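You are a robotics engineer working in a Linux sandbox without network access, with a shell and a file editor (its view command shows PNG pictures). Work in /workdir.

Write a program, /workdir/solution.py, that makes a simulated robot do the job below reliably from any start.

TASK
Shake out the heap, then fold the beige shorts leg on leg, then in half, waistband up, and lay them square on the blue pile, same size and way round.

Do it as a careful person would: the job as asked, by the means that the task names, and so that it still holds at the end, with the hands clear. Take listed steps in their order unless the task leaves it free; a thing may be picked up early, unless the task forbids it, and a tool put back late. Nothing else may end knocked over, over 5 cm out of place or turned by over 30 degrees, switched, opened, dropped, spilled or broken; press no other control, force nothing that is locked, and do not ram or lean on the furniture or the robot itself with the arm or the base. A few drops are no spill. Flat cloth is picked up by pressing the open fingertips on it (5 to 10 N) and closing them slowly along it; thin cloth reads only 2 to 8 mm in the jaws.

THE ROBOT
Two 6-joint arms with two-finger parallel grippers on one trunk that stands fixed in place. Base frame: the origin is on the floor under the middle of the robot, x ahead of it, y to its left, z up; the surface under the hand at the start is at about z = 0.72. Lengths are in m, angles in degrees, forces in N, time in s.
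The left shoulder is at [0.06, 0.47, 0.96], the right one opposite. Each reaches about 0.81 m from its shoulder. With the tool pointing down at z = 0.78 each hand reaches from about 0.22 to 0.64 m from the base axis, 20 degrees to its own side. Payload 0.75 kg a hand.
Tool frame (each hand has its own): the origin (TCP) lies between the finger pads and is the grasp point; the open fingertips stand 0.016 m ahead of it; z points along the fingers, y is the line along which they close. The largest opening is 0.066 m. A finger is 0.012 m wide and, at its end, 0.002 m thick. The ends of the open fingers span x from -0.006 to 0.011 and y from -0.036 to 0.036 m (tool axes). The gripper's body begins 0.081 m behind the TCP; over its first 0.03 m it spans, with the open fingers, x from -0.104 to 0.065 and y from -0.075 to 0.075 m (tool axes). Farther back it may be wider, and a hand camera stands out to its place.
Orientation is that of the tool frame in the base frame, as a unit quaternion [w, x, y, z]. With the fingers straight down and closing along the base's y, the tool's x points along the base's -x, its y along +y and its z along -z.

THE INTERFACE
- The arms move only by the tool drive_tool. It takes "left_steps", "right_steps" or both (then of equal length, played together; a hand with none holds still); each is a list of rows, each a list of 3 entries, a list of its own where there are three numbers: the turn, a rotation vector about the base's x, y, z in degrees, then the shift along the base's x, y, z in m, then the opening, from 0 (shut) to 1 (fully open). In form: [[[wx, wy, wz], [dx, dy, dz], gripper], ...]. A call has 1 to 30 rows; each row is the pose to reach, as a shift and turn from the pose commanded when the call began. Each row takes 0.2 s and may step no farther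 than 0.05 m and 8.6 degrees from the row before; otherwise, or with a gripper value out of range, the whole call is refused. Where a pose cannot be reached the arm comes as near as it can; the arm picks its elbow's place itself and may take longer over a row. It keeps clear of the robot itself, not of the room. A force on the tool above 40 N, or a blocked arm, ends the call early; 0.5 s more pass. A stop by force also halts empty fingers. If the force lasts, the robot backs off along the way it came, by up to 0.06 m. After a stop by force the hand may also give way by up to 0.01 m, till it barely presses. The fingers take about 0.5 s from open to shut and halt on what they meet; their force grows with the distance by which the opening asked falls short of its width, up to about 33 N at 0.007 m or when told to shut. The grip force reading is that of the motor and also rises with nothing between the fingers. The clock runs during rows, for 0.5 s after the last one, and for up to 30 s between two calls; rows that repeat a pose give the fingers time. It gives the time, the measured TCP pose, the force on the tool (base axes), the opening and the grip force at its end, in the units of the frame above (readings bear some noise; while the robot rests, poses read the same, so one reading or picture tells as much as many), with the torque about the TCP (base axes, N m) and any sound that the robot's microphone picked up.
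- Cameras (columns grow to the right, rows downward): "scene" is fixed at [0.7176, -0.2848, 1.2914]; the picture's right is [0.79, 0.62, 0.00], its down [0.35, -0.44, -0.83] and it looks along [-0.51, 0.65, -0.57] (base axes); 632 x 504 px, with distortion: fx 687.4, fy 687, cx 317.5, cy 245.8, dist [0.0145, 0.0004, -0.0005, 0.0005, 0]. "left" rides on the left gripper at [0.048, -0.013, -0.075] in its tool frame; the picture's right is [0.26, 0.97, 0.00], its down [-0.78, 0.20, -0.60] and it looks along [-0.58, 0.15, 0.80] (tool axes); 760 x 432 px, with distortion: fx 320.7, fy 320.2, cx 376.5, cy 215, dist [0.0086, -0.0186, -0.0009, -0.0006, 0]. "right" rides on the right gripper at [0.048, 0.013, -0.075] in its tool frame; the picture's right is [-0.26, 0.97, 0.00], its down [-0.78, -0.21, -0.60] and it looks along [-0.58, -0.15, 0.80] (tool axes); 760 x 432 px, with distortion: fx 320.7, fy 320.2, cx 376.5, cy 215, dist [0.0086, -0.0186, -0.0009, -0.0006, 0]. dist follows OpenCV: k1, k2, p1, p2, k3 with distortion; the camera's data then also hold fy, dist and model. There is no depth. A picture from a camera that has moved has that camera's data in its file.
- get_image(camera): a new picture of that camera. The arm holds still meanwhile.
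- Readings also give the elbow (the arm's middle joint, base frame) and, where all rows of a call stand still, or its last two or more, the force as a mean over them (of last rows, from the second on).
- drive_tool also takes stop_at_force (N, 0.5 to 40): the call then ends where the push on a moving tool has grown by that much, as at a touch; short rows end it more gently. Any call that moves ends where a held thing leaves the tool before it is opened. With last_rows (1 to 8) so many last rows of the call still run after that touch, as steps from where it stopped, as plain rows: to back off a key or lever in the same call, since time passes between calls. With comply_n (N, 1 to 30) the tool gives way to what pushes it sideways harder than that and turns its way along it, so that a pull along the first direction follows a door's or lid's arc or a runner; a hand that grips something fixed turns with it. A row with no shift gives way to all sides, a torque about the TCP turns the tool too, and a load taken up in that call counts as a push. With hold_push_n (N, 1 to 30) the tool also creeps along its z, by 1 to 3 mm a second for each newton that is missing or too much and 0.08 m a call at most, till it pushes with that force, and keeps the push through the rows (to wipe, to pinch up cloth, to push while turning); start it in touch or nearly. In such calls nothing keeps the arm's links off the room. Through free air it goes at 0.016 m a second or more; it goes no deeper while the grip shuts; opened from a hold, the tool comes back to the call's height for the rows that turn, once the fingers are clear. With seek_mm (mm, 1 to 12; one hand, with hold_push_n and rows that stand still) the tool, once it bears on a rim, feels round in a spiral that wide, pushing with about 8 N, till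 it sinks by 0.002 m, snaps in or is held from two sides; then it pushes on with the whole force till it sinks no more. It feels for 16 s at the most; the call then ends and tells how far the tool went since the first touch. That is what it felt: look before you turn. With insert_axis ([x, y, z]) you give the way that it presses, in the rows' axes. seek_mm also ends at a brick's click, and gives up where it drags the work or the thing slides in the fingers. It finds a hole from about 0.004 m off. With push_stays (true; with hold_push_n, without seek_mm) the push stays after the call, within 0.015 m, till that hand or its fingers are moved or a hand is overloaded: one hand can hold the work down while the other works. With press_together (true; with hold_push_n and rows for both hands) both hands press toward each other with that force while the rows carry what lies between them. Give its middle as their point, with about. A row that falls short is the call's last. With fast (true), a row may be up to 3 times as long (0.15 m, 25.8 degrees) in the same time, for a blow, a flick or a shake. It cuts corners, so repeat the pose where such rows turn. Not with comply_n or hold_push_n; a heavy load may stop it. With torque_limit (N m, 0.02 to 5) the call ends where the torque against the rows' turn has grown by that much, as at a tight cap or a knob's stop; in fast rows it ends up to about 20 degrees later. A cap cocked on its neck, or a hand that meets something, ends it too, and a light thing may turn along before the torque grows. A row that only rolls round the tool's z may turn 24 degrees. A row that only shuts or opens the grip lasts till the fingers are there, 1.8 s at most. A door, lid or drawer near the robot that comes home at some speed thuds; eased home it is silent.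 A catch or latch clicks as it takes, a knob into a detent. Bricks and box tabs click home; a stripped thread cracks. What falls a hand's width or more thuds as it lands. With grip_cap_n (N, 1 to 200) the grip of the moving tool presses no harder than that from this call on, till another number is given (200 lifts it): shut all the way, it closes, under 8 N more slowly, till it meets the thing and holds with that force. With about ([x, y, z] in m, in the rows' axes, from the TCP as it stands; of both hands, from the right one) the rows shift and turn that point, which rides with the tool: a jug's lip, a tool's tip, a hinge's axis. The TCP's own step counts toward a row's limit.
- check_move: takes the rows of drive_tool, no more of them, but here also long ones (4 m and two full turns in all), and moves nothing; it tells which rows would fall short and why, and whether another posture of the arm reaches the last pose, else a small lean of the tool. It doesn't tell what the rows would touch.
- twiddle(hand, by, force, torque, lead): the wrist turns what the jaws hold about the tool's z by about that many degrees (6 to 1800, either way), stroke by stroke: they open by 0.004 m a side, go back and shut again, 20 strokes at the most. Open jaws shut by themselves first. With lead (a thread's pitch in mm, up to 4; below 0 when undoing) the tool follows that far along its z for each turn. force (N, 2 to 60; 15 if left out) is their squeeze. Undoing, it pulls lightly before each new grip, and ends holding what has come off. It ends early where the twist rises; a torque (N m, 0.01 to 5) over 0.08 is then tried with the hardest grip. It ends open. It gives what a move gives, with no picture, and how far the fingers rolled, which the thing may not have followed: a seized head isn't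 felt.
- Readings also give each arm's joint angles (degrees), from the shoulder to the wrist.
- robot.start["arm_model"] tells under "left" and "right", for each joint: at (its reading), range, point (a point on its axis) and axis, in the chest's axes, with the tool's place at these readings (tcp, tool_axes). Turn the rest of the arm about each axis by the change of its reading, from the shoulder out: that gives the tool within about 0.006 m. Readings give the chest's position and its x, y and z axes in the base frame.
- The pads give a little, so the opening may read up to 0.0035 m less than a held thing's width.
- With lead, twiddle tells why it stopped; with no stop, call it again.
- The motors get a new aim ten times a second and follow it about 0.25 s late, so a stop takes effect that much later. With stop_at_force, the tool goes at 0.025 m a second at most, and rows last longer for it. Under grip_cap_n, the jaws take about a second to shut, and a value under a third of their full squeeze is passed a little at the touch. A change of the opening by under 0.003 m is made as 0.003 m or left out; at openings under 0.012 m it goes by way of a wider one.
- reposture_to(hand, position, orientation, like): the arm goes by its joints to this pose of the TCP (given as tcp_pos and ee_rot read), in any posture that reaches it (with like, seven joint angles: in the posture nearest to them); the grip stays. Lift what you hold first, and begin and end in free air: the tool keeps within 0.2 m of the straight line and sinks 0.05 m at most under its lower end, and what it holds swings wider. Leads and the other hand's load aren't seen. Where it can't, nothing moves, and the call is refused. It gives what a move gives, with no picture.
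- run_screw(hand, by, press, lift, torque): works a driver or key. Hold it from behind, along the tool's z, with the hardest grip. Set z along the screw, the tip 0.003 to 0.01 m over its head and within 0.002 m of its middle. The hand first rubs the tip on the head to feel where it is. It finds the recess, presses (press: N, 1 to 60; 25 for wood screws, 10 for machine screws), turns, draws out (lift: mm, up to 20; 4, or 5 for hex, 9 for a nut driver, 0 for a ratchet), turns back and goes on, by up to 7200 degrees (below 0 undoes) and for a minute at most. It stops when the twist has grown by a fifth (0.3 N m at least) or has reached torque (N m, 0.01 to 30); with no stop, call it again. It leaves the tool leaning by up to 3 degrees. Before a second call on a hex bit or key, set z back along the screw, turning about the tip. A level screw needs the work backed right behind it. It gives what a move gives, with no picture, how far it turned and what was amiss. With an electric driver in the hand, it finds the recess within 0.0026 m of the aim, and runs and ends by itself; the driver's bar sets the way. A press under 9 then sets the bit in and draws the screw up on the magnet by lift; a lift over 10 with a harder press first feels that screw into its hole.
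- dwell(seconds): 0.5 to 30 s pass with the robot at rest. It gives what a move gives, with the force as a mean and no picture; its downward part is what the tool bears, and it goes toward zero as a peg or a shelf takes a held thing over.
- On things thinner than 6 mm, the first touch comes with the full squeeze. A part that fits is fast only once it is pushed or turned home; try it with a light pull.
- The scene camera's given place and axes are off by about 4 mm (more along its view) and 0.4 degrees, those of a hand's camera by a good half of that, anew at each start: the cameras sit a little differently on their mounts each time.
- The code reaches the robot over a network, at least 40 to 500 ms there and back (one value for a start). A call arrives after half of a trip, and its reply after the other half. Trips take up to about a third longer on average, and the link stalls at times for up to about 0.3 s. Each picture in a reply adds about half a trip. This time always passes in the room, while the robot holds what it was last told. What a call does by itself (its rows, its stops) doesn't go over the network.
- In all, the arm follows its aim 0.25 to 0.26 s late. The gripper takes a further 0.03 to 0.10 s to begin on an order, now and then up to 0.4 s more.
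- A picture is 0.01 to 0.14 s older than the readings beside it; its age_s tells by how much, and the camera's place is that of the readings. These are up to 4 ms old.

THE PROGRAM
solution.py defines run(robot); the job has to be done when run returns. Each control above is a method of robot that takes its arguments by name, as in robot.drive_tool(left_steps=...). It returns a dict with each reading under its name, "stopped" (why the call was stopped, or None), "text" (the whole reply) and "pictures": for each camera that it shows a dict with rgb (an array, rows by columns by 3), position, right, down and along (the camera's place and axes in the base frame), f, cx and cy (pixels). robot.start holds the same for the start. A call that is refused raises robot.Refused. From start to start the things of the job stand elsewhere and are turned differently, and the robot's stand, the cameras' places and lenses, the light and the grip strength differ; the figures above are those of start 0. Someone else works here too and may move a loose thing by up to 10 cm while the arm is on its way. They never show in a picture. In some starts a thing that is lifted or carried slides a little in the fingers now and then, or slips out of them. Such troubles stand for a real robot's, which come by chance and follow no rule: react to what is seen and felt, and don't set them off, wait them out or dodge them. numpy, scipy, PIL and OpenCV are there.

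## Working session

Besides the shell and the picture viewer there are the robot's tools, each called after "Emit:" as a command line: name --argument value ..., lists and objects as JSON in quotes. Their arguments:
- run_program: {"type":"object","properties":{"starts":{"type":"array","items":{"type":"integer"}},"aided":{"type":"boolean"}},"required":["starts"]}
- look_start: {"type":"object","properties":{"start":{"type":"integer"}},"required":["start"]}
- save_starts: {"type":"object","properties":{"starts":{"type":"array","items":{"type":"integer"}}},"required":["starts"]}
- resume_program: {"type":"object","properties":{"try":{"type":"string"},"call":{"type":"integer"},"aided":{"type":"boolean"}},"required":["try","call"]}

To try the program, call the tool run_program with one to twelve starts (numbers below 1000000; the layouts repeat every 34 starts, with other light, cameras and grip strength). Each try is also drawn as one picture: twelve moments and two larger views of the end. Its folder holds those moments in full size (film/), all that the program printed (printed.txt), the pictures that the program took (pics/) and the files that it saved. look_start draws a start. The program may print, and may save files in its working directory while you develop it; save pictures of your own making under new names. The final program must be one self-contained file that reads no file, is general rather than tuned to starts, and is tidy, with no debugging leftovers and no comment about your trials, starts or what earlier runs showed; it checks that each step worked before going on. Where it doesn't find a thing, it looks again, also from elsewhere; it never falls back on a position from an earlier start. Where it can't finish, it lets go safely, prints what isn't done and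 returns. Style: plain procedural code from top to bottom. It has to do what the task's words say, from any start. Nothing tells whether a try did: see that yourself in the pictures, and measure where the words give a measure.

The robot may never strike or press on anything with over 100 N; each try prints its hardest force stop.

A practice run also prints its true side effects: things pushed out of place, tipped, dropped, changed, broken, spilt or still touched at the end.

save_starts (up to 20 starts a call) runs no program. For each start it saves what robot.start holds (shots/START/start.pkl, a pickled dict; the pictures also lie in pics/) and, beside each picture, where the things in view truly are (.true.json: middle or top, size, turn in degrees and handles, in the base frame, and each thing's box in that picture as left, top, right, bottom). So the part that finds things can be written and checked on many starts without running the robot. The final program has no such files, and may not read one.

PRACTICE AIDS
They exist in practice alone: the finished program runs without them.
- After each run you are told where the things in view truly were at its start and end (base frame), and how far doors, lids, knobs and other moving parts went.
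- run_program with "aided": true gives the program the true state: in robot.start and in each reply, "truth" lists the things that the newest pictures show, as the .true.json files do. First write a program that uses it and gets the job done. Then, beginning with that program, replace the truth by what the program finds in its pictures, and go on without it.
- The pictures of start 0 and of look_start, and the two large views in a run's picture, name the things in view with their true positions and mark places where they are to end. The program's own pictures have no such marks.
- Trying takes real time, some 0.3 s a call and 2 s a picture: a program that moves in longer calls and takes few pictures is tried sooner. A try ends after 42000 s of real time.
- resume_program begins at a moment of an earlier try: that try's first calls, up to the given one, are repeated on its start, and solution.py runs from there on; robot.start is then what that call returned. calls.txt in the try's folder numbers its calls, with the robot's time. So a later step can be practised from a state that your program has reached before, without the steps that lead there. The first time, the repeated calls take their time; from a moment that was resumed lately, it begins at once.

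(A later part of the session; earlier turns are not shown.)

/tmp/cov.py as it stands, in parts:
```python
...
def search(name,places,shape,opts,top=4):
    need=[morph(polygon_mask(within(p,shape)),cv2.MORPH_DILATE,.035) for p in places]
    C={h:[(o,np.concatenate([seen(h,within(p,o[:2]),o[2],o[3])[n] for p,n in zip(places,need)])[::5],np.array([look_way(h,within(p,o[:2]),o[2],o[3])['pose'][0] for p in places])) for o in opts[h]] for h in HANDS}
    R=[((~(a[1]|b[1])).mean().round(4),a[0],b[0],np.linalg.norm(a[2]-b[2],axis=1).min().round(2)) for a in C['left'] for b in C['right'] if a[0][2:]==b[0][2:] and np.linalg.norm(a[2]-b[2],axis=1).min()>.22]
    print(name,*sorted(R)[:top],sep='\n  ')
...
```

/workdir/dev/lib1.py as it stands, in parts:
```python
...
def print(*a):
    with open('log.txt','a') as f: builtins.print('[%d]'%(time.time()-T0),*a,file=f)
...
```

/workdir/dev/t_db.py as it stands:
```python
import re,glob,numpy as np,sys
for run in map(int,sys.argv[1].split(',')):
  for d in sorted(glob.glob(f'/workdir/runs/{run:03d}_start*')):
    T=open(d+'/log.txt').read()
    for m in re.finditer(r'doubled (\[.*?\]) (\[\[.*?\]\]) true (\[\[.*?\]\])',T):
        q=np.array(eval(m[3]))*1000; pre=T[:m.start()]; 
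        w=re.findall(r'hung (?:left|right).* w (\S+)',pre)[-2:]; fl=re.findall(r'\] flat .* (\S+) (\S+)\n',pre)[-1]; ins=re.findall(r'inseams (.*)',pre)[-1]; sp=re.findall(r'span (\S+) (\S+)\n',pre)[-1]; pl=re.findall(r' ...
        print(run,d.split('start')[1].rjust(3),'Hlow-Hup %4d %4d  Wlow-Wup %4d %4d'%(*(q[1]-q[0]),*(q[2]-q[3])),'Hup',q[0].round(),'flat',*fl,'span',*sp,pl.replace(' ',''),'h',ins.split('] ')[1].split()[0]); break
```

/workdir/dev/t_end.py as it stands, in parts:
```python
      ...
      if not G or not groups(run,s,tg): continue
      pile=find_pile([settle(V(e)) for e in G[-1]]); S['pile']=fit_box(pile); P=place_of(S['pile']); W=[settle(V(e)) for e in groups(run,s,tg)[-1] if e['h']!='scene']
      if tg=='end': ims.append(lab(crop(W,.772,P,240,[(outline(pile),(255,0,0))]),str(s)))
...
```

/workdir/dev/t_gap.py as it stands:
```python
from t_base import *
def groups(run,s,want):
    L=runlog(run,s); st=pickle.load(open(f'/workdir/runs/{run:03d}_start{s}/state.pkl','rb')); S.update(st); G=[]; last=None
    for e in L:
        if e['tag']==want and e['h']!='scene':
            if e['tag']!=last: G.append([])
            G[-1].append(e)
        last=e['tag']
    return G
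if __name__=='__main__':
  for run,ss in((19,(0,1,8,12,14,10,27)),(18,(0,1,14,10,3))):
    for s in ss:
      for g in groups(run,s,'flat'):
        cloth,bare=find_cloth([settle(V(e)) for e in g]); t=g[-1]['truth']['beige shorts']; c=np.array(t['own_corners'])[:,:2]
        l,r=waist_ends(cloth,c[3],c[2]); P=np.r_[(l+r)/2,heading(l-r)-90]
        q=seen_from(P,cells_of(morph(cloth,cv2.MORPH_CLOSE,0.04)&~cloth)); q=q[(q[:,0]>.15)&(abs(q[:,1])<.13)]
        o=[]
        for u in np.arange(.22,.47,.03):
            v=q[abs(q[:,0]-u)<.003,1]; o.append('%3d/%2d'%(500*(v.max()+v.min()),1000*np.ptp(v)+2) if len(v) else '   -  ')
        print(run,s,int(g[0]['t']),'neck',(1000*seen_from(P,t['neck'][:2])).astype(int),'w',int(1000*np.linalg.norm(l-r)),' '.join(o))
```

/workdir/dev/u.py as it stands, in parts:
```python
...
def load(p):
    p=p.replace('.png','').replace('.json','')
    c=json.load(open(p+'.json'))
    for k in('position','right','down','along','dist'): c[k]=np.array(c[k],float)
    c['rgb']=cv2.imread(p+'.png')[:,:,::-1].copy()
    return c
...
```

```bash
cd /workdir; for s in 533 535 543 534 516 538 536; do echo "== $s"; grep -E "\] (PASS|RESULT|REGRIP|stacked|flat \[.*\] 0|misfit|folded \[0|layers|faults|no tool|STOPPED|inseams)" runs/050_start$s/log.txt | cut -c1-150 | head -32; done
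```

```text
== 533
[33|31.8] PASS 0
[706|101.4] flat [0.259, 0.153] [0.328, -0.211] 0.37 0.951
[910|132.0] flat [0.266, 0.215] [0.307, -0.151] 0.368 0.968
[1003|146.0] layers True [5.3]
[1058|150.2] inseams [0.618, 0.027] 0.132 [0.621, 0.028] [0.58, 0.023] 0.0 hem [-0.009, -0.041]
[1482|187.4] misfit 0.018
[1681|206.1] layers True [3.7, 7.1]
[1920|221.6] folded [0.465, 0.147, -47.0] grip [-0.106, 0.113] [0.04500000178813934, 0.010999999940395355]
[1972|226.4] PASS 1
[2775|335.1] PASS 2
[3413|439.3] PASS 3
[3954|542.9] PASS 4
[4329|619.1] flat [0.191, 0.107] [0.279, -0.171] 0.292 0.608
[4329|619.1] PASS 5
[4889|746.7] PASS 6
[5636|893.8] PASS 7
== 535
[27|24.6] PASS 0
[683|86.5] flat [0.259, 0.161] [0.294, -0.208] 0.371 0.939
[783|104.1] flat [0.241, 0.161] [0.293, -0.208] 0.373 0.96
[863|116.0] layers True [9.2]
[891|119.2] inseams [0.591, 0.046] 0.132 [0.598, 0.047] [0.546, 0.039] 0.0 hem [-0.035, 0.024]
[1224|150.4] misfit 0.015
[1410|165.9] layers True [7.5, 6.8]
[1708|179.9] folded [0.469, 0.181, -37.0] grip [-0.106, 0.105] [0.03999999910593033, 0.03500000014901161]
[1747|182.8] PASS 1
[2310|252.6] no tool {'right': array([0.356, 0.165])}
[2547|287.6] flat [0.268, 0.223] [0.316, -0.224] 0.449 0.588
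[2547|287.6] PASS 2
[2667|316.6] PASS 3
[2882|356.2] STOPPED stopped in row 4 (right hand): the held thing left the tool; the commanded pose is now the measured one  [5, 6]
[3301|417.8] flat [0.251, 0.144] [0.292, -0.216] 0.363 0.581
[3301|417.8] PASS 4
[3727|501.8] flat [0.305, 0.202] [0.305, -0.205] 0.407 0.65
[3727|501.8] PASS 5
[4091|576.9] flat [0.285, 0.221] [0.321, -0.199] 0.422 0.552
[4091|576.9] PASS 6
[4336|640.2] flat [0.254, 0.145] [0.318, -0.236] 0.387 0.529
[4336|640.2] PASS 7
[4785|743.5] PASS 8
[5241|829.2] PASS 9
[5732|913.9] PASS 10
== 543
[30|32.3] PASS 0
[676|103.9] STOPPED stopped in row 2 (right hand): the held thing left the tool; the commanded pose is now the measured one  [5, 6]
[940|132.0] flat [0.235, 0.17] [0.322, -0.172] 0.352 0.814
[1213|162.5] flat [0.25, 0.254] [0.29, -0.121] 0.376 0.916
[1335|177.4] layers True [6.8]
[1391|181.2] inseams [0.604, 0.126] 0.132 [0.606, 0.126] [0.57, 0.122] 0.0 hem [-0.013, 0.024]
[1805|219.1] misfit 0.011
[1976|238.1] layers True [3.7, 8.8]
[2184|254.9] folded [0.483, 0.21, -39.0] grip [-0.102, 0.096] [0.08699999749660492, 0.00800000037997961]
[2211|258.5] PASS 1
[2983|409.7] flat [0.211, 0.16] [0.315, -0.172] 0.349 0.951
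[3055|429.4] STOPPED stopped in row 4 (left hand): the held thing left the tool; the commanded pose is now the measured one  [4]
[3089|436.4] STOPPED None row 3 (row 3: the arm can't take that pose from this posture; short by 0.011 m and 0.0 degrees) [1, 2, 3, 4]
[3133|445.0] PASS 2
[3468|516.7] flat [0.254, 0.161] [0.312, -0.156] 0.322 0.896
[3576|547.0] flat [0.256, 0.261] [0.285, -0.101] 0.363 0.968
[3664|577.3] flat [0.291, 0.256] [0.31, -0.114] 0.371 0.972
[3701|592.1] layers True [6.1]
[3721|596.3] inseams [0.608, 0.108] 0.132 [0.611, 0.109] [0.57, 0.107] 0.0 hem [-0.015, 0.022]
[3870|632.8] misfit 0.024
[3962|651.9] layers True [4.4, 6.5]
[4078|667.4] folded [0.465, 0.215, -43.0] grip [-0.093, 0.09] [0.023000000044703484, 0.024000000208616257]
[4265|698.8] stacked [0.001, -0.003, 1.489] 0.007 [0.429, 0.571, 0.752]
[4265|698.8] faults 0.008
[4265|698.8] RESULT None
== 534
[28|26.7] PASS 0
[520|67.6] STOPPED stopped in row 4 (right hand): the force on the tool passed its limit at 40 N (the readings are from after the stop); the commanded
[746|92.4] flat [0.234, 0.166] [0.32, -0.196] 0.372 0.961
[940|119.4] flat [0.273, 0.221] [0.294, -0.149] 0.37 0.957
[1023|131.2] layers True [8.9]
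[1070|134.8] inseams [0.602, 0.019] 0.132 [0.61, 0.019] [0.565, 0.017] 0.0 hem [-0.023, -0.035]
[1460|167.8] misfit 0.018
[1653|183.6] layers True [6.3, 8.9]
[1879|198.0] folded [0.488, 0.146, -26.0] grip [-0.09, 0.093] [0.019999999552965164, 0.023000000044703484]
[2193|223.1] stacked [-0.014, -0.006, -6.858] 0.032 [0.476, 0.477, 0.752]
[2193|223.1] RESULT the folded shorts lie 3.2 cm off the pile
== 516
[28|26.5] PASS 0
[676|85.5] STOPPED stopped in row 4 (right hand): the held thing left the tool; the commanded pose is now the measured one  [4]
[683|93.7] flat [0.275, 0.256] [0.317, -0.119] 0.377 0.939
[863|120.0] flat [0.262, 0.253] [0.298, -0.132] 0.387 0.963
[934|131.5] layers True [6.7]
[976|134.8] inseams [0.609, 0.099] 0.132 [0.611, 0.099] [0.574, 0.096] 0.0 hem [-0.011, 0.008]
[1352|167.6] misfit 0.012
[1474|181.2] STOPPED stopped in row 4 (left hand): the held thing left the tool; the commanded pose is now the measured one  [5, 6]
[1554|184.9] layers True [6.5, 7.3]
[1645|189.8] STOPPED None row 1 (row 1: the arm can't take that pose from this posture; short by 0.007 m and 0.0 degrees) [1, 2, 3, 4]
[1839|202.2] folded [0.474, 0.253, -40.0] grip [-0.093, 0.09] [0.012000000104308128, 0.017999999225139618]
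[1839|202.2] REGRIP
[1872|210.8] stacked [0.062, -0.38, -53.186] 0.55 [0.401, 0.631, 0.752]
[2208|245.5] stacked [0.01, -0.008, 4.843] 0.022 [0.399, 0.631, 0.752]
[2208|245.5] faults 0.008
[2208|245.5] RESULT None
== 538
[32|33.9] PASS 0
[786|113.0] flat [0.248, 0.148] [0.313, -0.203] 0.357 0.95
[1030|146.0] flat [0.249, 0.22] [0.301, -0.155] 0.378 0.961
[1129|161.3] layers True [7.2]
[1183|165.4] inseams [0.603, 0.05] 0.132 [0.605, 0.05] [0.567, 0.044] 0.0 hem [-0.021, -0.028]
[1683|204.8] misfit 0.014
[1823|223.5] STOPPED stopped in row 4 (left hand): the held thing left the tool; the commanded pose is now the measured one  [5, 6]
[1894|227.8] layers True [5.1, 8.4]
[2112|244.4] folded [0.47, 0.155, -33.0] grip [-0.097, 0.105] [0.029999999329447746, 0.02199999988079071]
[2424|279.2] stacked [-0.019, -0.004, 3.302] 0.028 [0.366, 0.545, 0.751]
[2424|279.2] RESULT the folded shorts lie 2.8 cm off the pile
== 536
[31|31.8] PASS 0
[1140|155.1] flat [0.238, 0.167] [0.319, -0.199] 0.375 0.976
[1419|185.9] flat [0.258, 0.218] [0.314, -0.163] 0.384 0.988
[1517|200.1] layers True [7.3]
[1569|204.2] inseams [0.608, 0.071] 0.132 [0.61, 0.071] [0.573, 0.066] 0.0 hem [-0.011, -0.004]
[1955|241.3] misfit 0.013
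[2302|277.5] layers True [7.6, 9.2]
[2467|292.7] folded [0.438, 0.091, -27.0] grip [-0.098, 0.109] [0.012000000104308128, 0.019999999552965164]
[2689|322.8] stacked [0.001, -0.003, -1.398] 0.006 [0.438, 0.487, 0.752]
[2689|322.8] faults -0.002
[2689|322.8] RESULT None
```

```bash
cd /workdir; python3 dev/t_end.py 50 512,516,534,536,537,538,540,541,542,543 4 420 >/dev/null 2>&1; python3 dev/t_tr.py 50; python3 dev/t_fin.py 50
```

```text
512   head [-4,-36,-38,-25,-9,7,5,2]            seen-true [2,2,1,-1,-1,1,-1]       xy [-2,10]   settle [0,0,0]      end [4,-3,2]
516 R head [-51,-86,-70,-40,-10,16,11,5]        seen-true [-4,-1,1,-2,-6,-8,-5]    xy [-16,5]   settle [0,1,0]      end [8,-10,5]
534   head [-22,-69,-75,-54,-35,-21,-11,-7]     seen-true [-9,-6,-6,-5,-2,3,0]     xy [-1,8]    settle [-1,0,0]     end [-14,-6,-7]
536   head [-10,-44,-48,-38,-20,-8,-4,-3]       seen-true [3,3,1,-1,-3,0,-1]       xy [-6,7]    settle [-4,1,1]     end [2,-2,-1]
537   head [-26,-57,-56,-35,-13,3,2,1]          seen-true [0,1,1,-1,-3,0,-2]       xy [-6,7]    settle [0,1,0]      end [0,-4,0]
538   head [-45,-88,-73,-43,-19,-1,3,3]         seen-true [4,2,2,0,-3,-4,-3]       xy [7,3]     settle [0,0,0]      end [-19,-1,3]
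540   head [-7,-41,-46,-35,-19,-7,-1,0]         seen-true [1,1,0,-3,-6,-3,-2]      xy [-3,8]    settle [0,1,0]      end [1,-5,0]
541   head [-12,-42,-42,-31,-16,-3,-1,0]        seen-true [4,5,3,2,-1,0,-1]        xy [-6,4]    settle [-1,2,-1]    end [6,-4,-1]
542   head [-30,-65,-62,-40,-21,-6,1,-1]        seen-true [2,1,1,1,1,0,-2]         xy [-1,0]    settle [0,0,0]      end [-4,-7,-1]
543   head [-53,-91,-73,-37,-7,18,13,1]         seen-true [3,3,1,0,-1,-2,-1]       xy [-5,4]    settle [-1,0,0]     end [1,-3,1]
seen-true | settle | end | last seen
[-3.8  5.7 -1.7 -0.4  0.5 -0.2  0.8 -4.2  0.2 -4.3  2.  -1.1]
[5.4 2.9 1.5 1.2 0.6 0.5 8.3 2.6 3.  5.3 4.2 2.2]
50 512 yaw -18 n,r,f,l [-8,-12,1,0]      turn -5 own [4,-3,2]      tows 1 H [[16,-164],[60,-136]] W [[151,-17],[126,4]] open 0.31
50 516 yaw  16 n,r,f,l [1,-21,16,-22]    turn -2 own [7,-10,5]     tows 2 H [[69,-85],[109,-107]] W [[162,-33],[144,-34]] open 0.31
50 534 yaw   2 n,r,f,l [15,25,-6,1]      turn-15 own [-14,-6,-7]   tows 1 H [[-5,-170],[167,8]] W [[128,40],[116,-33]] open 0.31
50 536 yaw -19 n,r,f,l [-16,0,28,-10]    turn-13 own [2,-3,-1]     tows 1 H [[55,-136],[74,-143]] W [[153,-33],[134,-21]] open 0.31
50 537 yaw  -1 n,r,f,l [-16,-4,-7,-17]   turn -5 own [0,-4,0]      tows 1 H [[62,-144],[78,-111]] W [[140,-27],[119,-32]] open 0.3
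50 538 yaw  13 n,r,f,l [-41,21,31,-45]   turn -6 own [-19,0,3]     tows 1 H [[67,-183],[122,-168]] W [[163,-83],[170,-43]] open 0.3
50 540 yaw -10 n,r,f,l [-13,-7,1,-3]     turn -7 own [1,-5,0]      tows 1 H [[43,-162],[71,-138]] W [[132,-13],[128,-28]] open 0.3
50 541 yaw -14 n,r,f,l [-21,32,13,-13]   turn-12 own [6,-5,-1]     tows 1 H [[45,-183],[95,-143]] W [[145,-46],[146,-30]] open 0.32
50 542 yaw  -1 n,r,f,l [-6,-7,-7,-15]    turn -5 own [-4,-7,-1]    tows 1 H [[19,-177],[64,-144]] W [[141,-30],[114,-27]] open 0.32
50 543 yaw   8 n,r,f,l [-19,-13,-15,-5]  turn -6 own [1,-3,1]      tows 1 H [[49,-122],[14,-165]] W [[118,-33],[129,15]] open 0.29
n,r,f,l,turn,own x y t
mean [ -7.9  -2.9   0.5 -10.3  -7.1   0.   -5.6   0.1]
per deg [ 0.4 -0.5 -0.5 -0.3  0.2 -0.1 -0.1  0.1]
sd [ 9.8 15.9 12.   6.9  3.8  6.   1.7  2.9] 9
```

View /workdir/tmp/a.png

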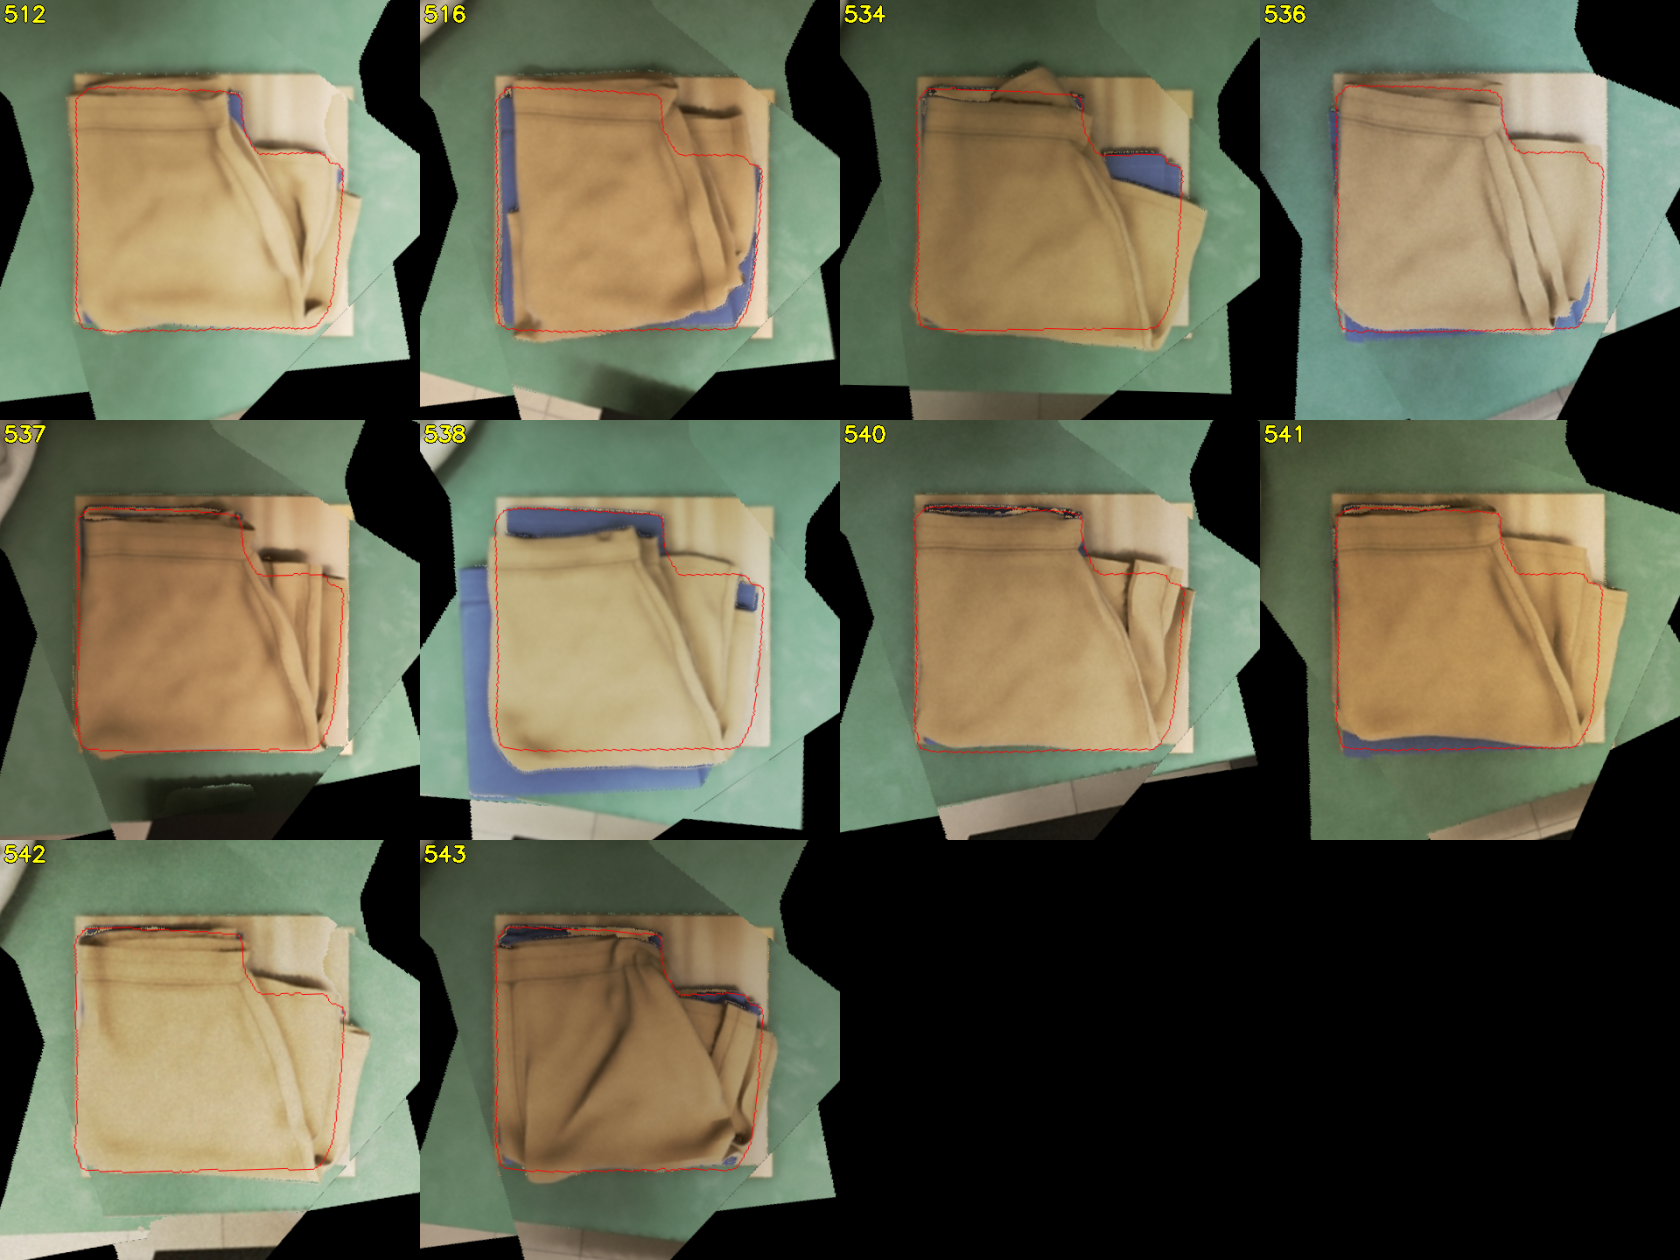

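```bash
cd /workdir/dev; sed -i 's/for e in groups(run,s,tg)\[-1\]/for e in groups(run,s,tg)[int(os.environ.get("K",-1))]/' t_end.py; cd ..; K=0 python3 dev/t_end.py 50 533,535,543,534,516,541 4 420 doubled,folded >/dev/null 2>&1; python3 dev/t_db.py 50 | cut -c1-130
python3 - <<'EOF'
import pickle,glob,numpy as np
for run in (47,49,50):
  for d in sorted(glob.glob(f'/workdir/runs/{run:03d}_start*')):
    L=pickle.load(open(d+'/log.pkl','rb')); P=[(e['tag'],e['truth'].get('folded blue shorts',{}).get('centre')) for e in L if e['tag'] in('pile','carry','end')]
    P=[(t,np.array(c)) for t,c in P if c is not None and c[2]>0.745]
    if len(P)>3:
        m=[int(round(np.linalg.norm(c-P[0][1])*1000)) for t,c in P[1:]]
        if max(m)>2: print(run,d[-3:],m)
EOF
```

```text
50 512 Hlow-Hup   -3  -52  Wlow-Wup    2   12 Hup [201. 271.] flat 0.38 0.968 span 0.405 0.395 [0.59,0.05,103.0] h 0.132
50 516 Hlow-Hup    2   16  Wlow-Wup   -5   -3 Hup [219. 254.] flat 0.387 0.963 span 0.406 0.395 [0.56,0.1,97.0] h 0.132
50 533 Hlow-Hup    2  -65  Wlow-Wup   10   16 Hup [221. 274.] flat 0.368 0.968 span 0.419 0.398 [0.57,0.12,103.0] h 0.132
50 534 Hlow-Hup   25  -27  Wlow-Wup    8    4 Hup [204. 280.] flat 0.37 0.957 span 0.411 0.388 [0.59,0.1,100.0] h 0.132
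50 535 Hlow-Hup    1  -51  Wlow-Wup   -3   28 Hup [220. 252.] flat 0.373 0.96 span 0.392 0.376 [0.57,0.12,103.0] h 0.132
50 536 Hlow-Hup  -15   36  Wlow-Wup  -10    7 Hup [225. 245.] flat 0.384 0.988 span 0.415 0.401 [0.58,0.09,103.0] h 0.132
50 537 Hlow-Hup   -9  -41  Wlow-Wup  -14   -6 Hup [220. 253.] flat 0.382 0.957 span 0.401 0.386 [0.57,0.11,103.0] h 0.132
50 538 Hlow-Hup   28  -32  Wlow-Wup   25   19 Hup [207. 283.] flat 0.378 0.961 span 0.403 0.386 [0.58,0.1,103.0] h 0.132
50 540 Hlow-Hup    9  -36  Wlow-Wup    4    0 Hup [212. 274.] flat 0.376 0.969 span 0.413 0.396 [0.57,0.1,103.0] h 0.132
50 541 Hlow-Hup   13  -28  Wlow-Wup   14    5 Hup [209. 288.] flat 0.373 0.953 span 0.408 0.383 [0.58,0.1,103.0] h 0.132
50 542 Hlow-Hup   -6  -44  Wlow-Wup   -8   -5 Hup [218. 263.] flat 0.373 0.972 span 0.406 0.392 [0.58,0.1,103.0] h 0.132
50 543 Hlow-Hup    3  -49  Wlow-Wup   -5   16 Hup [220. 272.] flat 0.376 0.916 span 0.408 0.394 [0.57,0.1,100.0] h 0.132
49 490 [0, 0, 0, 1, 1, 3, 4, 4, 4]
50 536 [0, 0, 0, 1, 14, 15, 15, 15, 15]
50 538 [0, 1, 1, 1, 1, 4, 74, 74, 74]
50 541 [0, 0, 0, 0, 11, 11, 11, 11, 11]
```

View /workdir/tmp/a.png

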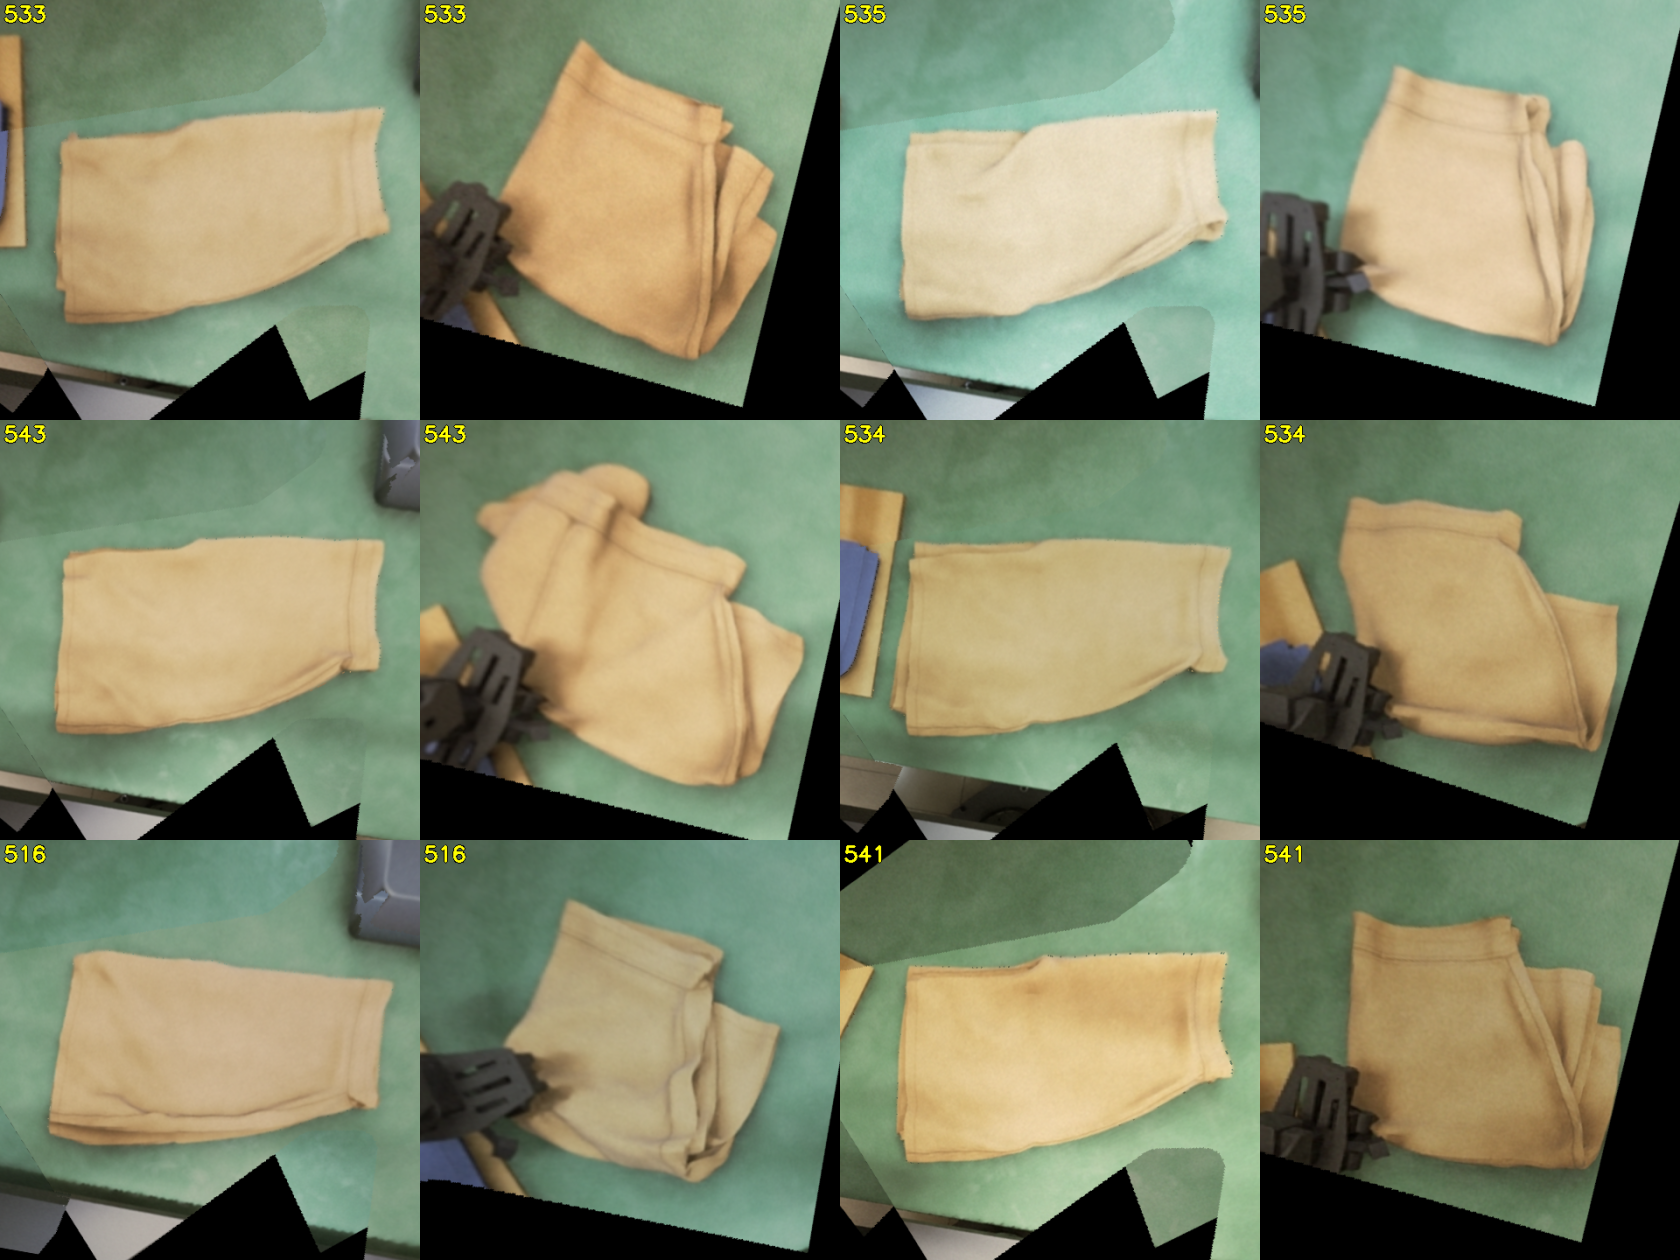

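```bash
cd /workdir; python3 - <<'EOF'
import pickle,glob,re,numpy as np
I=lambda x:str(np.round(np.array(x)).astype(int).tolist()).replace(' ','')
for run in (47,49,50):
  for d in sorted(glob.glob(f'/workdir/runs/{run:03d}_start*')):
    L=pickle.load(open(d+'/log.pkl','rb')); T=open(d+'/log.txt').read()
    h=[e for e in L if e['tag']=='s_hung']
    m=re.search(r'doubled (\[.*?\]) (\[\[.*?\]\]) true (\[\[.*?\]\])',T); q=np.array(eval(m[3]))*1000
    lay=re.findall(r'layers \S+ (\[.*?\])',T)[:2]; fo=re.findall(r'folded \[0.*grip \[.*?\] (\[.*?\])',T)[0]
    ins=re.findall(r'inseams (.*)',T[:m.start()])[-1]; hw=re.findall(r'hung left.* w (\S+)',T)[0]
    s=''
    if h:
        c=np.array(h[0]['truth']['beige shorts']['own_corners'])*1000; s='hung z '+I(1170-c[:,2])+' d'+I([c[0,2]-c[1,2],c[3,2]-c[2,2]])
    print(run,d[-3:],s.ljust(38),'laid',I([q[1,1]-q[0,1],q[2,1]-q[3,1]]).ljust(10),'hem w',hw,'gap',ins.split()[-4],'off',ins.split()[-1][:-1],*lay,I(np.array(eval(fo))*1000))
EOF
```

```text
47 444                                        laid [24,-5]    hem w 4.8 gap 0.0 off -0.045 [5.3] [6.0, 7.7] [22,12]
47 445                                        laid [6,5]      hem w 5.3 gap 0.0 off -0.028 [7.0] [6.3, 7.3] [22,20]
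47 446                                        laid [1,7]      hem w 6.3 gap 0.0 off -0.01 [6.9] [5.7, 6.3] [27,15]
47 447                                        laid [2,-1]     hem w 5.9 gap 0.0 off -0.045 [7.1] [5.5, 6.9] [30,17]
47 448                                        laid [87,4]     hem w 4.2 gap 0.0 off -0.009 [7.2] [6.5, 4.2] [26,45]
47 449                                        laid [-36,14]   hem w 5.2 gap 0.0 off -0.023 [5.6] [4.1, 6.7] [23,16]
47 451                                        laid [-47,-12]  hem w 6.0 gap 0.0 off -0.033 [6.9] [5.1, 5.7] [21,20]
47 452                                        laid [42,-9]    hem w 6.2 gap 0.0 off 0.002 [5.1] [5.5, 7.4] [14,12]
47 454                                        laid [26,10]    hem w 3.8 gap 0.0 off -0.016 [5.3] [6.8, 6.1] [27,20]
47 459                                        laid [-1,13]    hem w 5.4 gap 0.0 off -0.021 [6.8] [6.3, 7.0] [23,18]
47 461                                        laid [-14,5]    hem w 4.8 gap 0.0 off -0.022 [6.8] [8.2, 7.6] [20,34]
47 464                                        laid [-31,13]   hem w 5.7 gap 0.0 off -0.034 [9.2] [5.5, 7.7] [22,13]
49 476 hung z [225,230,177,163] d[5,14]       laid [-29,4]    hem w 6.4 gap 0.0 off -0.01 [7.0] [6.4, 7.4] [23,12]
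49 477 hung z [190,216,163,159] d[26,4]       laid [-10,-4]   hem w 4.6 gap 0.0 off -0.001 [6.9] [8.3, 7.0] [24,28]
49 484 hung z [220,234,161,156] d[14,5]       laid [-47,-11]  hem w 4.7 gap 0.0 off -0.004 [5.5] [5.5, 7.0] [13,32]
49 487 hung z [228,231,168,154] d[3,14]       laid [-21,8]    hem w 5.8 gap 0.0 off 0.007 [6.7] [7.0, 7.2] [20,10]
49 489 hung z [210,216,168,158] d[6,10]       laid [10,-4]    hem w 4.3 gap 0.0 off -0.013 [9.7] [4.3, 7.4] [14,17]
49 490 hung z [224,227,160,165] d[3,-5]       laid [-8,-20]   hem w 4.6 gap 0.0 off -0.009 [5.5] [5.9, 7.8] [28,13]
49 491 hung z [219,195,181,164] d[-24,17]     laid [-24,2]    hem w 5.4 gap 0.0 off -0.023 [7.4] [4.8, 6.7] [16,26]
49 492 hung z [208,203,165,159] d[-5,6]       laid [-2,-4]    hem w 3.9 gap 0.0 off -0.009 [5.5] [4.7, 7.0] [14,11]
49 494 hung z [202,199,184,171] d[-3,13]      laid [-48,-41]  hem w 5.3 gap 0.0 off -0.019 [6.7] [7.8, 7.2] [23,17]
49 496 hung z [228,202,163,159] d[-26,4]      laid [-28,-7]   hem w 5.0 gap 0.0 off 0.011 [5.0] [7.3, 6.9] [16,16]
49 497 hung z [231,216,162,155] d[-15,7]      laid [-18,-10]  hem w 4.6 gap 0.0 off 0.012 [6.3] [4.9, 8.0] [10,17]
49 505 hung z [221,225,166,172] d[4,-6]       laid [-7,-23]   hem w 4.2 gap 0.0 off -0.003 [5.6] [4.9, 6.3] [16,7]
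50 512 hung z [218,221,166,146] d[3,20]       laid [-52,12]   hem w 4.8 gap 0.0 off -0.041 [7.6] [5.6, 7.2] [10,30]
50 516 hung z [210,233,169,157] d[23,12]      laid [16,-3]    hem w 4.1 gap 0.0 off 0.008 [6.7] [6.5, 7.3] [12,18]
50 533 hung z [214,210,182,155] d[-4,27]      laid [-65,16]   hem w 5.6 gap 0.0 off -0.041 [5.3] [3.7, 7.1] [45,11]
50 534 hung z [223,199,162,153] d[-24,9]      laid [-27,4]    hem w 5.3 gap 0.0 off -0.035 [8.9] [6.3, 8.9] [20,23]
50 535 hung z [226,218,164,135] d[-8,29]      laid [-51,28]   hem w 3.7 gap 0.0 off 0.024 [9.2] [7.5, 6.8] [40,35]
50 536 hung z [207,252,167,149] d[45,18]      laid [36,7]     hem w 3.6 gap 0.0 off -0.004 [7.3] [7.6, 9.2] [12,20]
50 537 hung z [206,215,171,155] d[9,16]       laid [-41,-6]   hem w 4.2 gap 0.0 off -0.016 [7.0] [7.3, 6.3] [19,20]
50 538 hung z [222,206,188,149] d[-16,39]     laid [-32,19]   hem w 5.1 gap 0.0 off -0.028 [7.2] [5.1, 8.4] [30,22]
50 540 hung z [220,218,187,173] d[-2,14]      laid [-36,0]    hem w 5.7 gap 0.0 off -0.022 [7.0] [6.5, 7.3] [20,13]
50 541 hung z [214,200,181,158] d[-14,23]     laid [-28,5]    hem w 4.2 gap 0.0 off -0.021 [6.6] [8.8, 7.0] [28,19]
50 542 hung z [204,218,165,151] d[14,14]      laid [-44,-5]   hem w 5.5 gap 0.0 off -0.027 [6.0] [6.8, 6.2] [19,25]
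50 543 hung z [235,234,187,155] d[-1,32]      laid [-49,16]   hem w 4.1 gap 0.0 off 0.024 [6.8] [3.7, 8.8] [87,8]
```

```bash
cd /workdir; for s in 533 535 543; do echo "== $s"; awk '/PASS 1/{f=1} /PASS 3/{f=0} f' runs/050_start$s/log.txt | grep -vE "\] (low|press|shut|track|firm)" | cut -c1-190 | head -34; done; grep -n "def dev_corner" -A14 dev/devlib.py
```

```text
== 533
[1972|226.4] PASS 1
[1979|235.1]   TRUTH heap [[0.39, 0.06, 0.722], [0.453, 0.037, 0.739], [0.512, 0.054, 0.731], [0.531, 0.076, 0.755]] neck [0.65, 0.181, 0.738] top 0.761 open 0.31  
[1979|235.1]    corner   [0.462, 0.043] tip span 0.0
[1979|235.1]    corner   [0.441, 0.029] 103 round 2.6 span 0.0
[1979|235.1]    corner   [0.663, 0.189] 99 round 2.6 span 0.0
[1979|235.1]    corner   [0.378, 0.048] 113 round 6.7 span 0.0
[1979|235.1] VISION WRONG [0.462, 0.043]
[2070|247.7] lift left [0.448, 0.068, 0.76] err [-3, 5, -23] r [0.6, 1.5, -0.3] Fz -8.0 w 3.4 g 15.4
[2125|253.3] shake left [0.39, 0.104, 1.402] err [7, -8, -10] r [0.9, -0.2, -1.0] Fz -19.4 w 3.4 g 15.3
[2464|290.0] shake left [0.391, 0.105, 1.398] err [8, -6, -14] r [0.9, -0.0, -0.8] Fz -19.7 w 3.1 g 14.4
[2733|328.4] shake left [0.511, 0.009, 1.306] err [7, -7, -15] r [1.4, 0.6, -0.0] Fz -17.1 w 3.1 g 13.7
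[2775|335.1] PASS 2
[2780|340.1]   TRUTH heap [[0.642, -0.112, 0.722], [0.301, -0.016, 0.722], [0.489, 0.046, 0.724], [0.627, 0.051, 0.721]] neck [0.506, 0.096, 0.723] top 0.8 open 0.25  
[2780|340.1]    corner   [0.281, -0.001] 82 round 3.7 span 0.0
[2780|340.1]    corner   [0.315, -0.03] 130 round 5.7 span 0.0
[2780|340.1]    corner   [0.287, -0.002] tip span 0.0
[2780|340.1]    corner   [0.647, -0.13] 86 round 3.3 span 0.0
[2780|340.1]    corner   [0.468, -0.14] 95 round 3.6 span 0.0
[2780|340.1]    corner   [0.281, -0.001] 82 round 3.7 span 0.0
[2780|340.1] VISION WRONG [0.281, -0.001]
[2829|352.3] lift left [0.298, 0.008, 0.762] err [-4, 4, -19] r [1.2, -0.6, 0.2] Fz -8.3 w 2.2 g 14.2
[2859|357.8] shake left [0.382, 0.105, 1.402] err [-1, -7, -10] r [0.2, 1.2, -0.8] Fz -20.7 w 1.9 g 13.0
[3105|394.3] shake left [0.388, 0.109, 1.401] err [5, -3, -10] r [0.4, 1.0, -0.9] Fz -19.8 w 1.9 g 13.9
[3375|432.6] shake left [0.507, 0.008, 1.307] err [3, -8, -14] r [0.6, 2.1, 0.0] Fz -13.5 w 1.9 g 13.2
== 535
[1747|182.8] PASS 1
[1751|188.0]   TRUTH heap [[0.454, 0.073, 0.721], [0.493, 0.049, 0.734], [0.552, 0.069, 0.731], [0.555, 0.096, 0.764]] neck [0.643, 0.217, 0.734] top 0.769 open 0.29  
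[1751|188.0]    corner * [0.556, 0.065] 92 round 2.2 span 0.0
[1751|188.0]    corner * [0.537, 0.063] tip span 0.0
[1751|188.0]    corner * [0.556, 0.065] 92 round 2.2 span 0.0
[1751|188.0]    corner   [0.493, 0.044] 92 round 2.9 span 0.0
[1751|188.0]    corner   [0.645, 0.224] 113 round 3.4 span 0.0
[1842|198.1] lift left [0.546, 0.094, 0.761] err [1, -1, -26] r [0.7, 0.3, 0.1] Fz -8.8 w 6.8 g 23.5
[1908|206.2]   TRUTH heap [[0.461, 0.065, 0.721], [0.501, 0.041, 0.734], [0.563, 0.043, 0.726], [0.567, 0.07, 0.757]] neck [0.656, 0.192, 0.731] top 0.772 open 0.28  
[1908|206.2]    corner   [0.505, 0.037] 89 round 5.0 span 0.0
[1908|206.2]    corner * [0.567, 0.04] 63 round 6.8 span 0.0
[1908|206.2]    corner * [0.565, 0.047] tip span 0.0
[1908|206.2]    corner   [0.661, 0.199] 112 round 3.0 span 0.0
[1908|206.2]    corner   [0.505, 0.037] 89 round 5.0 span 0.0
[1908|206.2]    corner * [0.567, 0.04] 63 round 6.8 span 0.0
[1908|206.2] VISION WRONG [0.505, 0.037]
[2009|216.9] lift left [0.488, 0.066, 0.764] err [-1, 1, -22] r [0.4, 0.9, 0.3] Fz -7.9 w 0.0 g 0.1
[2035|223.8]   TRUTH heap [[0.452, 0.057, 0.721], [0.484, 0.023, 0.732], [0.557, 0.032, 0.726], [0.556, 0.059, 0.754]] neck [0.657, 0.178, 0.732] top 0.771 open 0.29  
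[2035|223.8]    corner * [0.558, 0.032] 76 round 2.9 span 0.0
[2035|223.8]    corner * [0.557, 0.035] tip span 0.0
[2035|223.8]    corner   [0.486, 0.021] 93 round 2.8 span 0.0
[2035|223.8]    corner * [0.558, 0.032] 76 round 2.9 span 0.0
[2035|223.8]    corner   [0.662, 0.182] 111 round 3.4 span 0.0
[2117|234.7] lift left [0.546, 0.064, 0.76] err [-1, 1, -23] r [0.6, 0.5, -0.2] Fz -9.1 w 6.5 g 17.3
[2173|239.8] shake left [0.397, 0.102, 1.402] err [14, -10, -10] r [0.3, -0.7, -0.9] Fz -17.9 w 6.5 g 17.3
[2310|252.6] FOUND
[2310|252.6]   TRUTH fan1 [[0.406, 0.17, 0.721], [0.428, 0.16, 0.721], [0.578, 0.191, 0.861], [0.575, 0.227, 0.881]] neck [0.671, 0.204, 0.74] top 0.886 open 0.2  
[2310|252.6]    corner   [0.337, 0.172] 124 round 6.9 span 0.28
[2310|252.6] VISION WRONG [0.337, 0.172]
[2310|252.6] no tool {'right': array([0.356, 0.165])}
[2336|255.4] FOUND
[2336|255.4]   TRUTH fan2 [[0.396, 0.161, 0.721], [0.42, 0.166, 0.721], [0.492, 0.287, 0.872], [0.486, 0.322, 0.892]] neck [0.587, 0.331, 0.759] top 0.897 open 0.2  
[2336|255.4]    corner   [0.344, 0.115] 131 round 6.7 span 0.281
[2336|255.4] VISION WRONG [0.344, 0.115]
== 543
[2211|258.5] PASS 1
[2216|264.9]   TRUTH heap [[0.435, 0.06, 0.721], [0.586, 0.319, 0.722], [0.688, 0.339, 0.726], [0.542, 0.089, 0.735]] neck [0.642, 0.204, 0.765] top 0.779 open 0.35  
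[2216|264.9]    corner * [0.535, 0.077] 90 round 1.6 span 0.0
[2216|264.9]    corner * [0.536, 0.081] tip span 0.0
[2216|264.9]    corner * [0.535, 0.077] 90 round 1.6 span 0.0
[2216|264.9]    corner   [0.659, 0.15] 93 round 3.1 span 0.0
[2216|264.9]    corner   [0.43, 0.048] 109 round 3.6 span 0.0
[2297|278.6] lift left [0.527, 0.105, 0.761] err [-4, -1, -27] r [1.4, 0.5, -0.0] Fz -8.1 w 4.8 g 12.7
[2368|293.3]   TRUTH heap [[0.435, 0.051, 0.722], [0.587, 0.319, 0.722], [0.688, 0.34, 0.726], [0.53, 0.068, 0.731]] neck [0.651, 0.199, 0.757] top 0.781 open 0.35  
[2368|293.3]    corner * [0.527, 0.054] 69 round 5.3 span 0.0
[2368|293.3]    corner * [0.527, 0.059] tip span 0.0
[2368|293.3]    corner   [0.429, 0.039] 113 round 3.3 span 0.0
[2368|293.3]    corner   [0.661, 0.148] 99 round 4.1 span 0.0
[2368|293.3]    corner * [0.527, 0.054] 69 round 5.3 span 0.0
[2421|306.3] lift left [0.52, 0.087, 0.758] err [-1, 3, -28] r [1.3, 1.0, -0.4] Fz -8.1 w 4.4 g 15.8
[2461|317.0]   TRUTH heap [[0.437, 0.041, 0.722], [0.587, 0.32, 0.722], [0.689, 0.338, 0.726], [0.533, 0.051, 0.734]] neck [0.652, 0.189, 0.752] top 0.785 open 0.35  
[2461|317.0]    corner * [0.533, 0.04] 68 round 4.9 span 0.0
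[2461|317.0]    corner * [0.537, 0.045] tip span 0.0
[2461|317.0]    corner   [0.43, 0.028] 109 round 3.5 span 0.0
[2461|317.0]    corner * [0.533, 0.04] 68 round 4.9 span 0.0
[2500|329.3] lift left [0.526, 0.073, 0.763] err [-3, 1, -22] r [1.1, 1.0, -0.5] Fz -7.4 w 4.1 g 12.5
[2531|335.3] shake left [0.4, 0.108, 1.411] err [17, -4, -1] r [-0.3, -0.4, -0.8] Fz -18.4 w 4.1 g 11.6
[2599|345.8] FOUND
[2599|345.8]   TRUTH fan0 [[0.435, 0.154, 0.722], [0.36, 0.416, 0.757], [0.425, 0.026, 0.723], [0.611, 0.078, 0.86]] neck [0.522, 0.014, 0.742] top 0.867 open 0.33  
[2599|345.8]    corner * [0.396, 0.02] 110 round 4.8 span 0.263
[2704|359.6] lift right [0.406, 0.031, 0.764] err [1, 1, -23] r [0.2, 0.7, 0.3] Fz -9.7 w 5.4 g 13.7
[2757|367.8] FOUND
[2757|367.8]   TRUTH fan0 [[0.435, 0.141, 0.722], [0.36, 0.415, 0.756], [0.422, 0.012, 0.723], [0.61, 0.077, 0.865]] neck [0.525, 0.009, 0.742] top 0.873 open 0.33  
[2757|367.8]    corner * [0.404, 0.002] 119 round 4.0 span 0.263
[2878|386.3] lift right [0.408, 0.013, 0.774] err [0, 1, -12] r [-0.0, 0.3, 0.2] Fz -9.6 w 4.4 g 13.7
[2923|394.0] shake left [0.285, 0.243, 1.31] err [0, -16, -7] r [-2.6, -0.7, 0.4] Fz -11.3 w 2.7 g 12.3
[2923|394.0] shake right [0.309, -0.1, 1.323] err [-8, 21, 7] r [-2.5, -2.0, -0.7] Fz -18.3 w 3.1 g 13.1
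[2923|394.0] fling [0.31, 0.07, 5.0] 0.31
[2983|409.7] flat [0.211, 0.16] [0.315, -0.172] 0.349 0.951
30:def dev_corner(corners,idx,every=None,held=None):
31-    t=TR.get('beige shorts')
32-    def miss(c): return min(np.linalg.norm(c['point']-t['own_corners'][i][:2]) for i in idx) if t else 0
33-    truth(D['tag'])
34-    for c in (corners if every is None else every)[:6]: note('   corner','*' if miss(c)<.033 else ' ',c['point'],*(('tip',) if 'angle' not in c else (round(c['angle']),'round',round(roundness(c),1))),'span',0. if held is None else float(np.linalg.norm(at(c['point'],TABLE)-held)))
35-    if corners and miss(corners[0])>0.033: note('VISION WRONG',corners[0]['point'])
36-    return [c for c in corners if miss(c)<=0.033]
37:def dev_corners(): return TR['beige shorts']['own_corners']+[TR['beige shorts']['neck']] if 'beige shorts' in TR else np.zeros((4,3))
38-def dev_hang(): pass
39-def dev_bites(*a): note('bites',[(b[0].round(3).tolist(),None if b[2] is None else (round(heading(b[2].apply([-1,0,0]))),round(np.degrees(np.arccos(-.99999*b[2].apply(UP)[2]))))) for b in a])
40-def dev_astray(a,attempt): return a
41-def dev_take(c,m,s): return c
```

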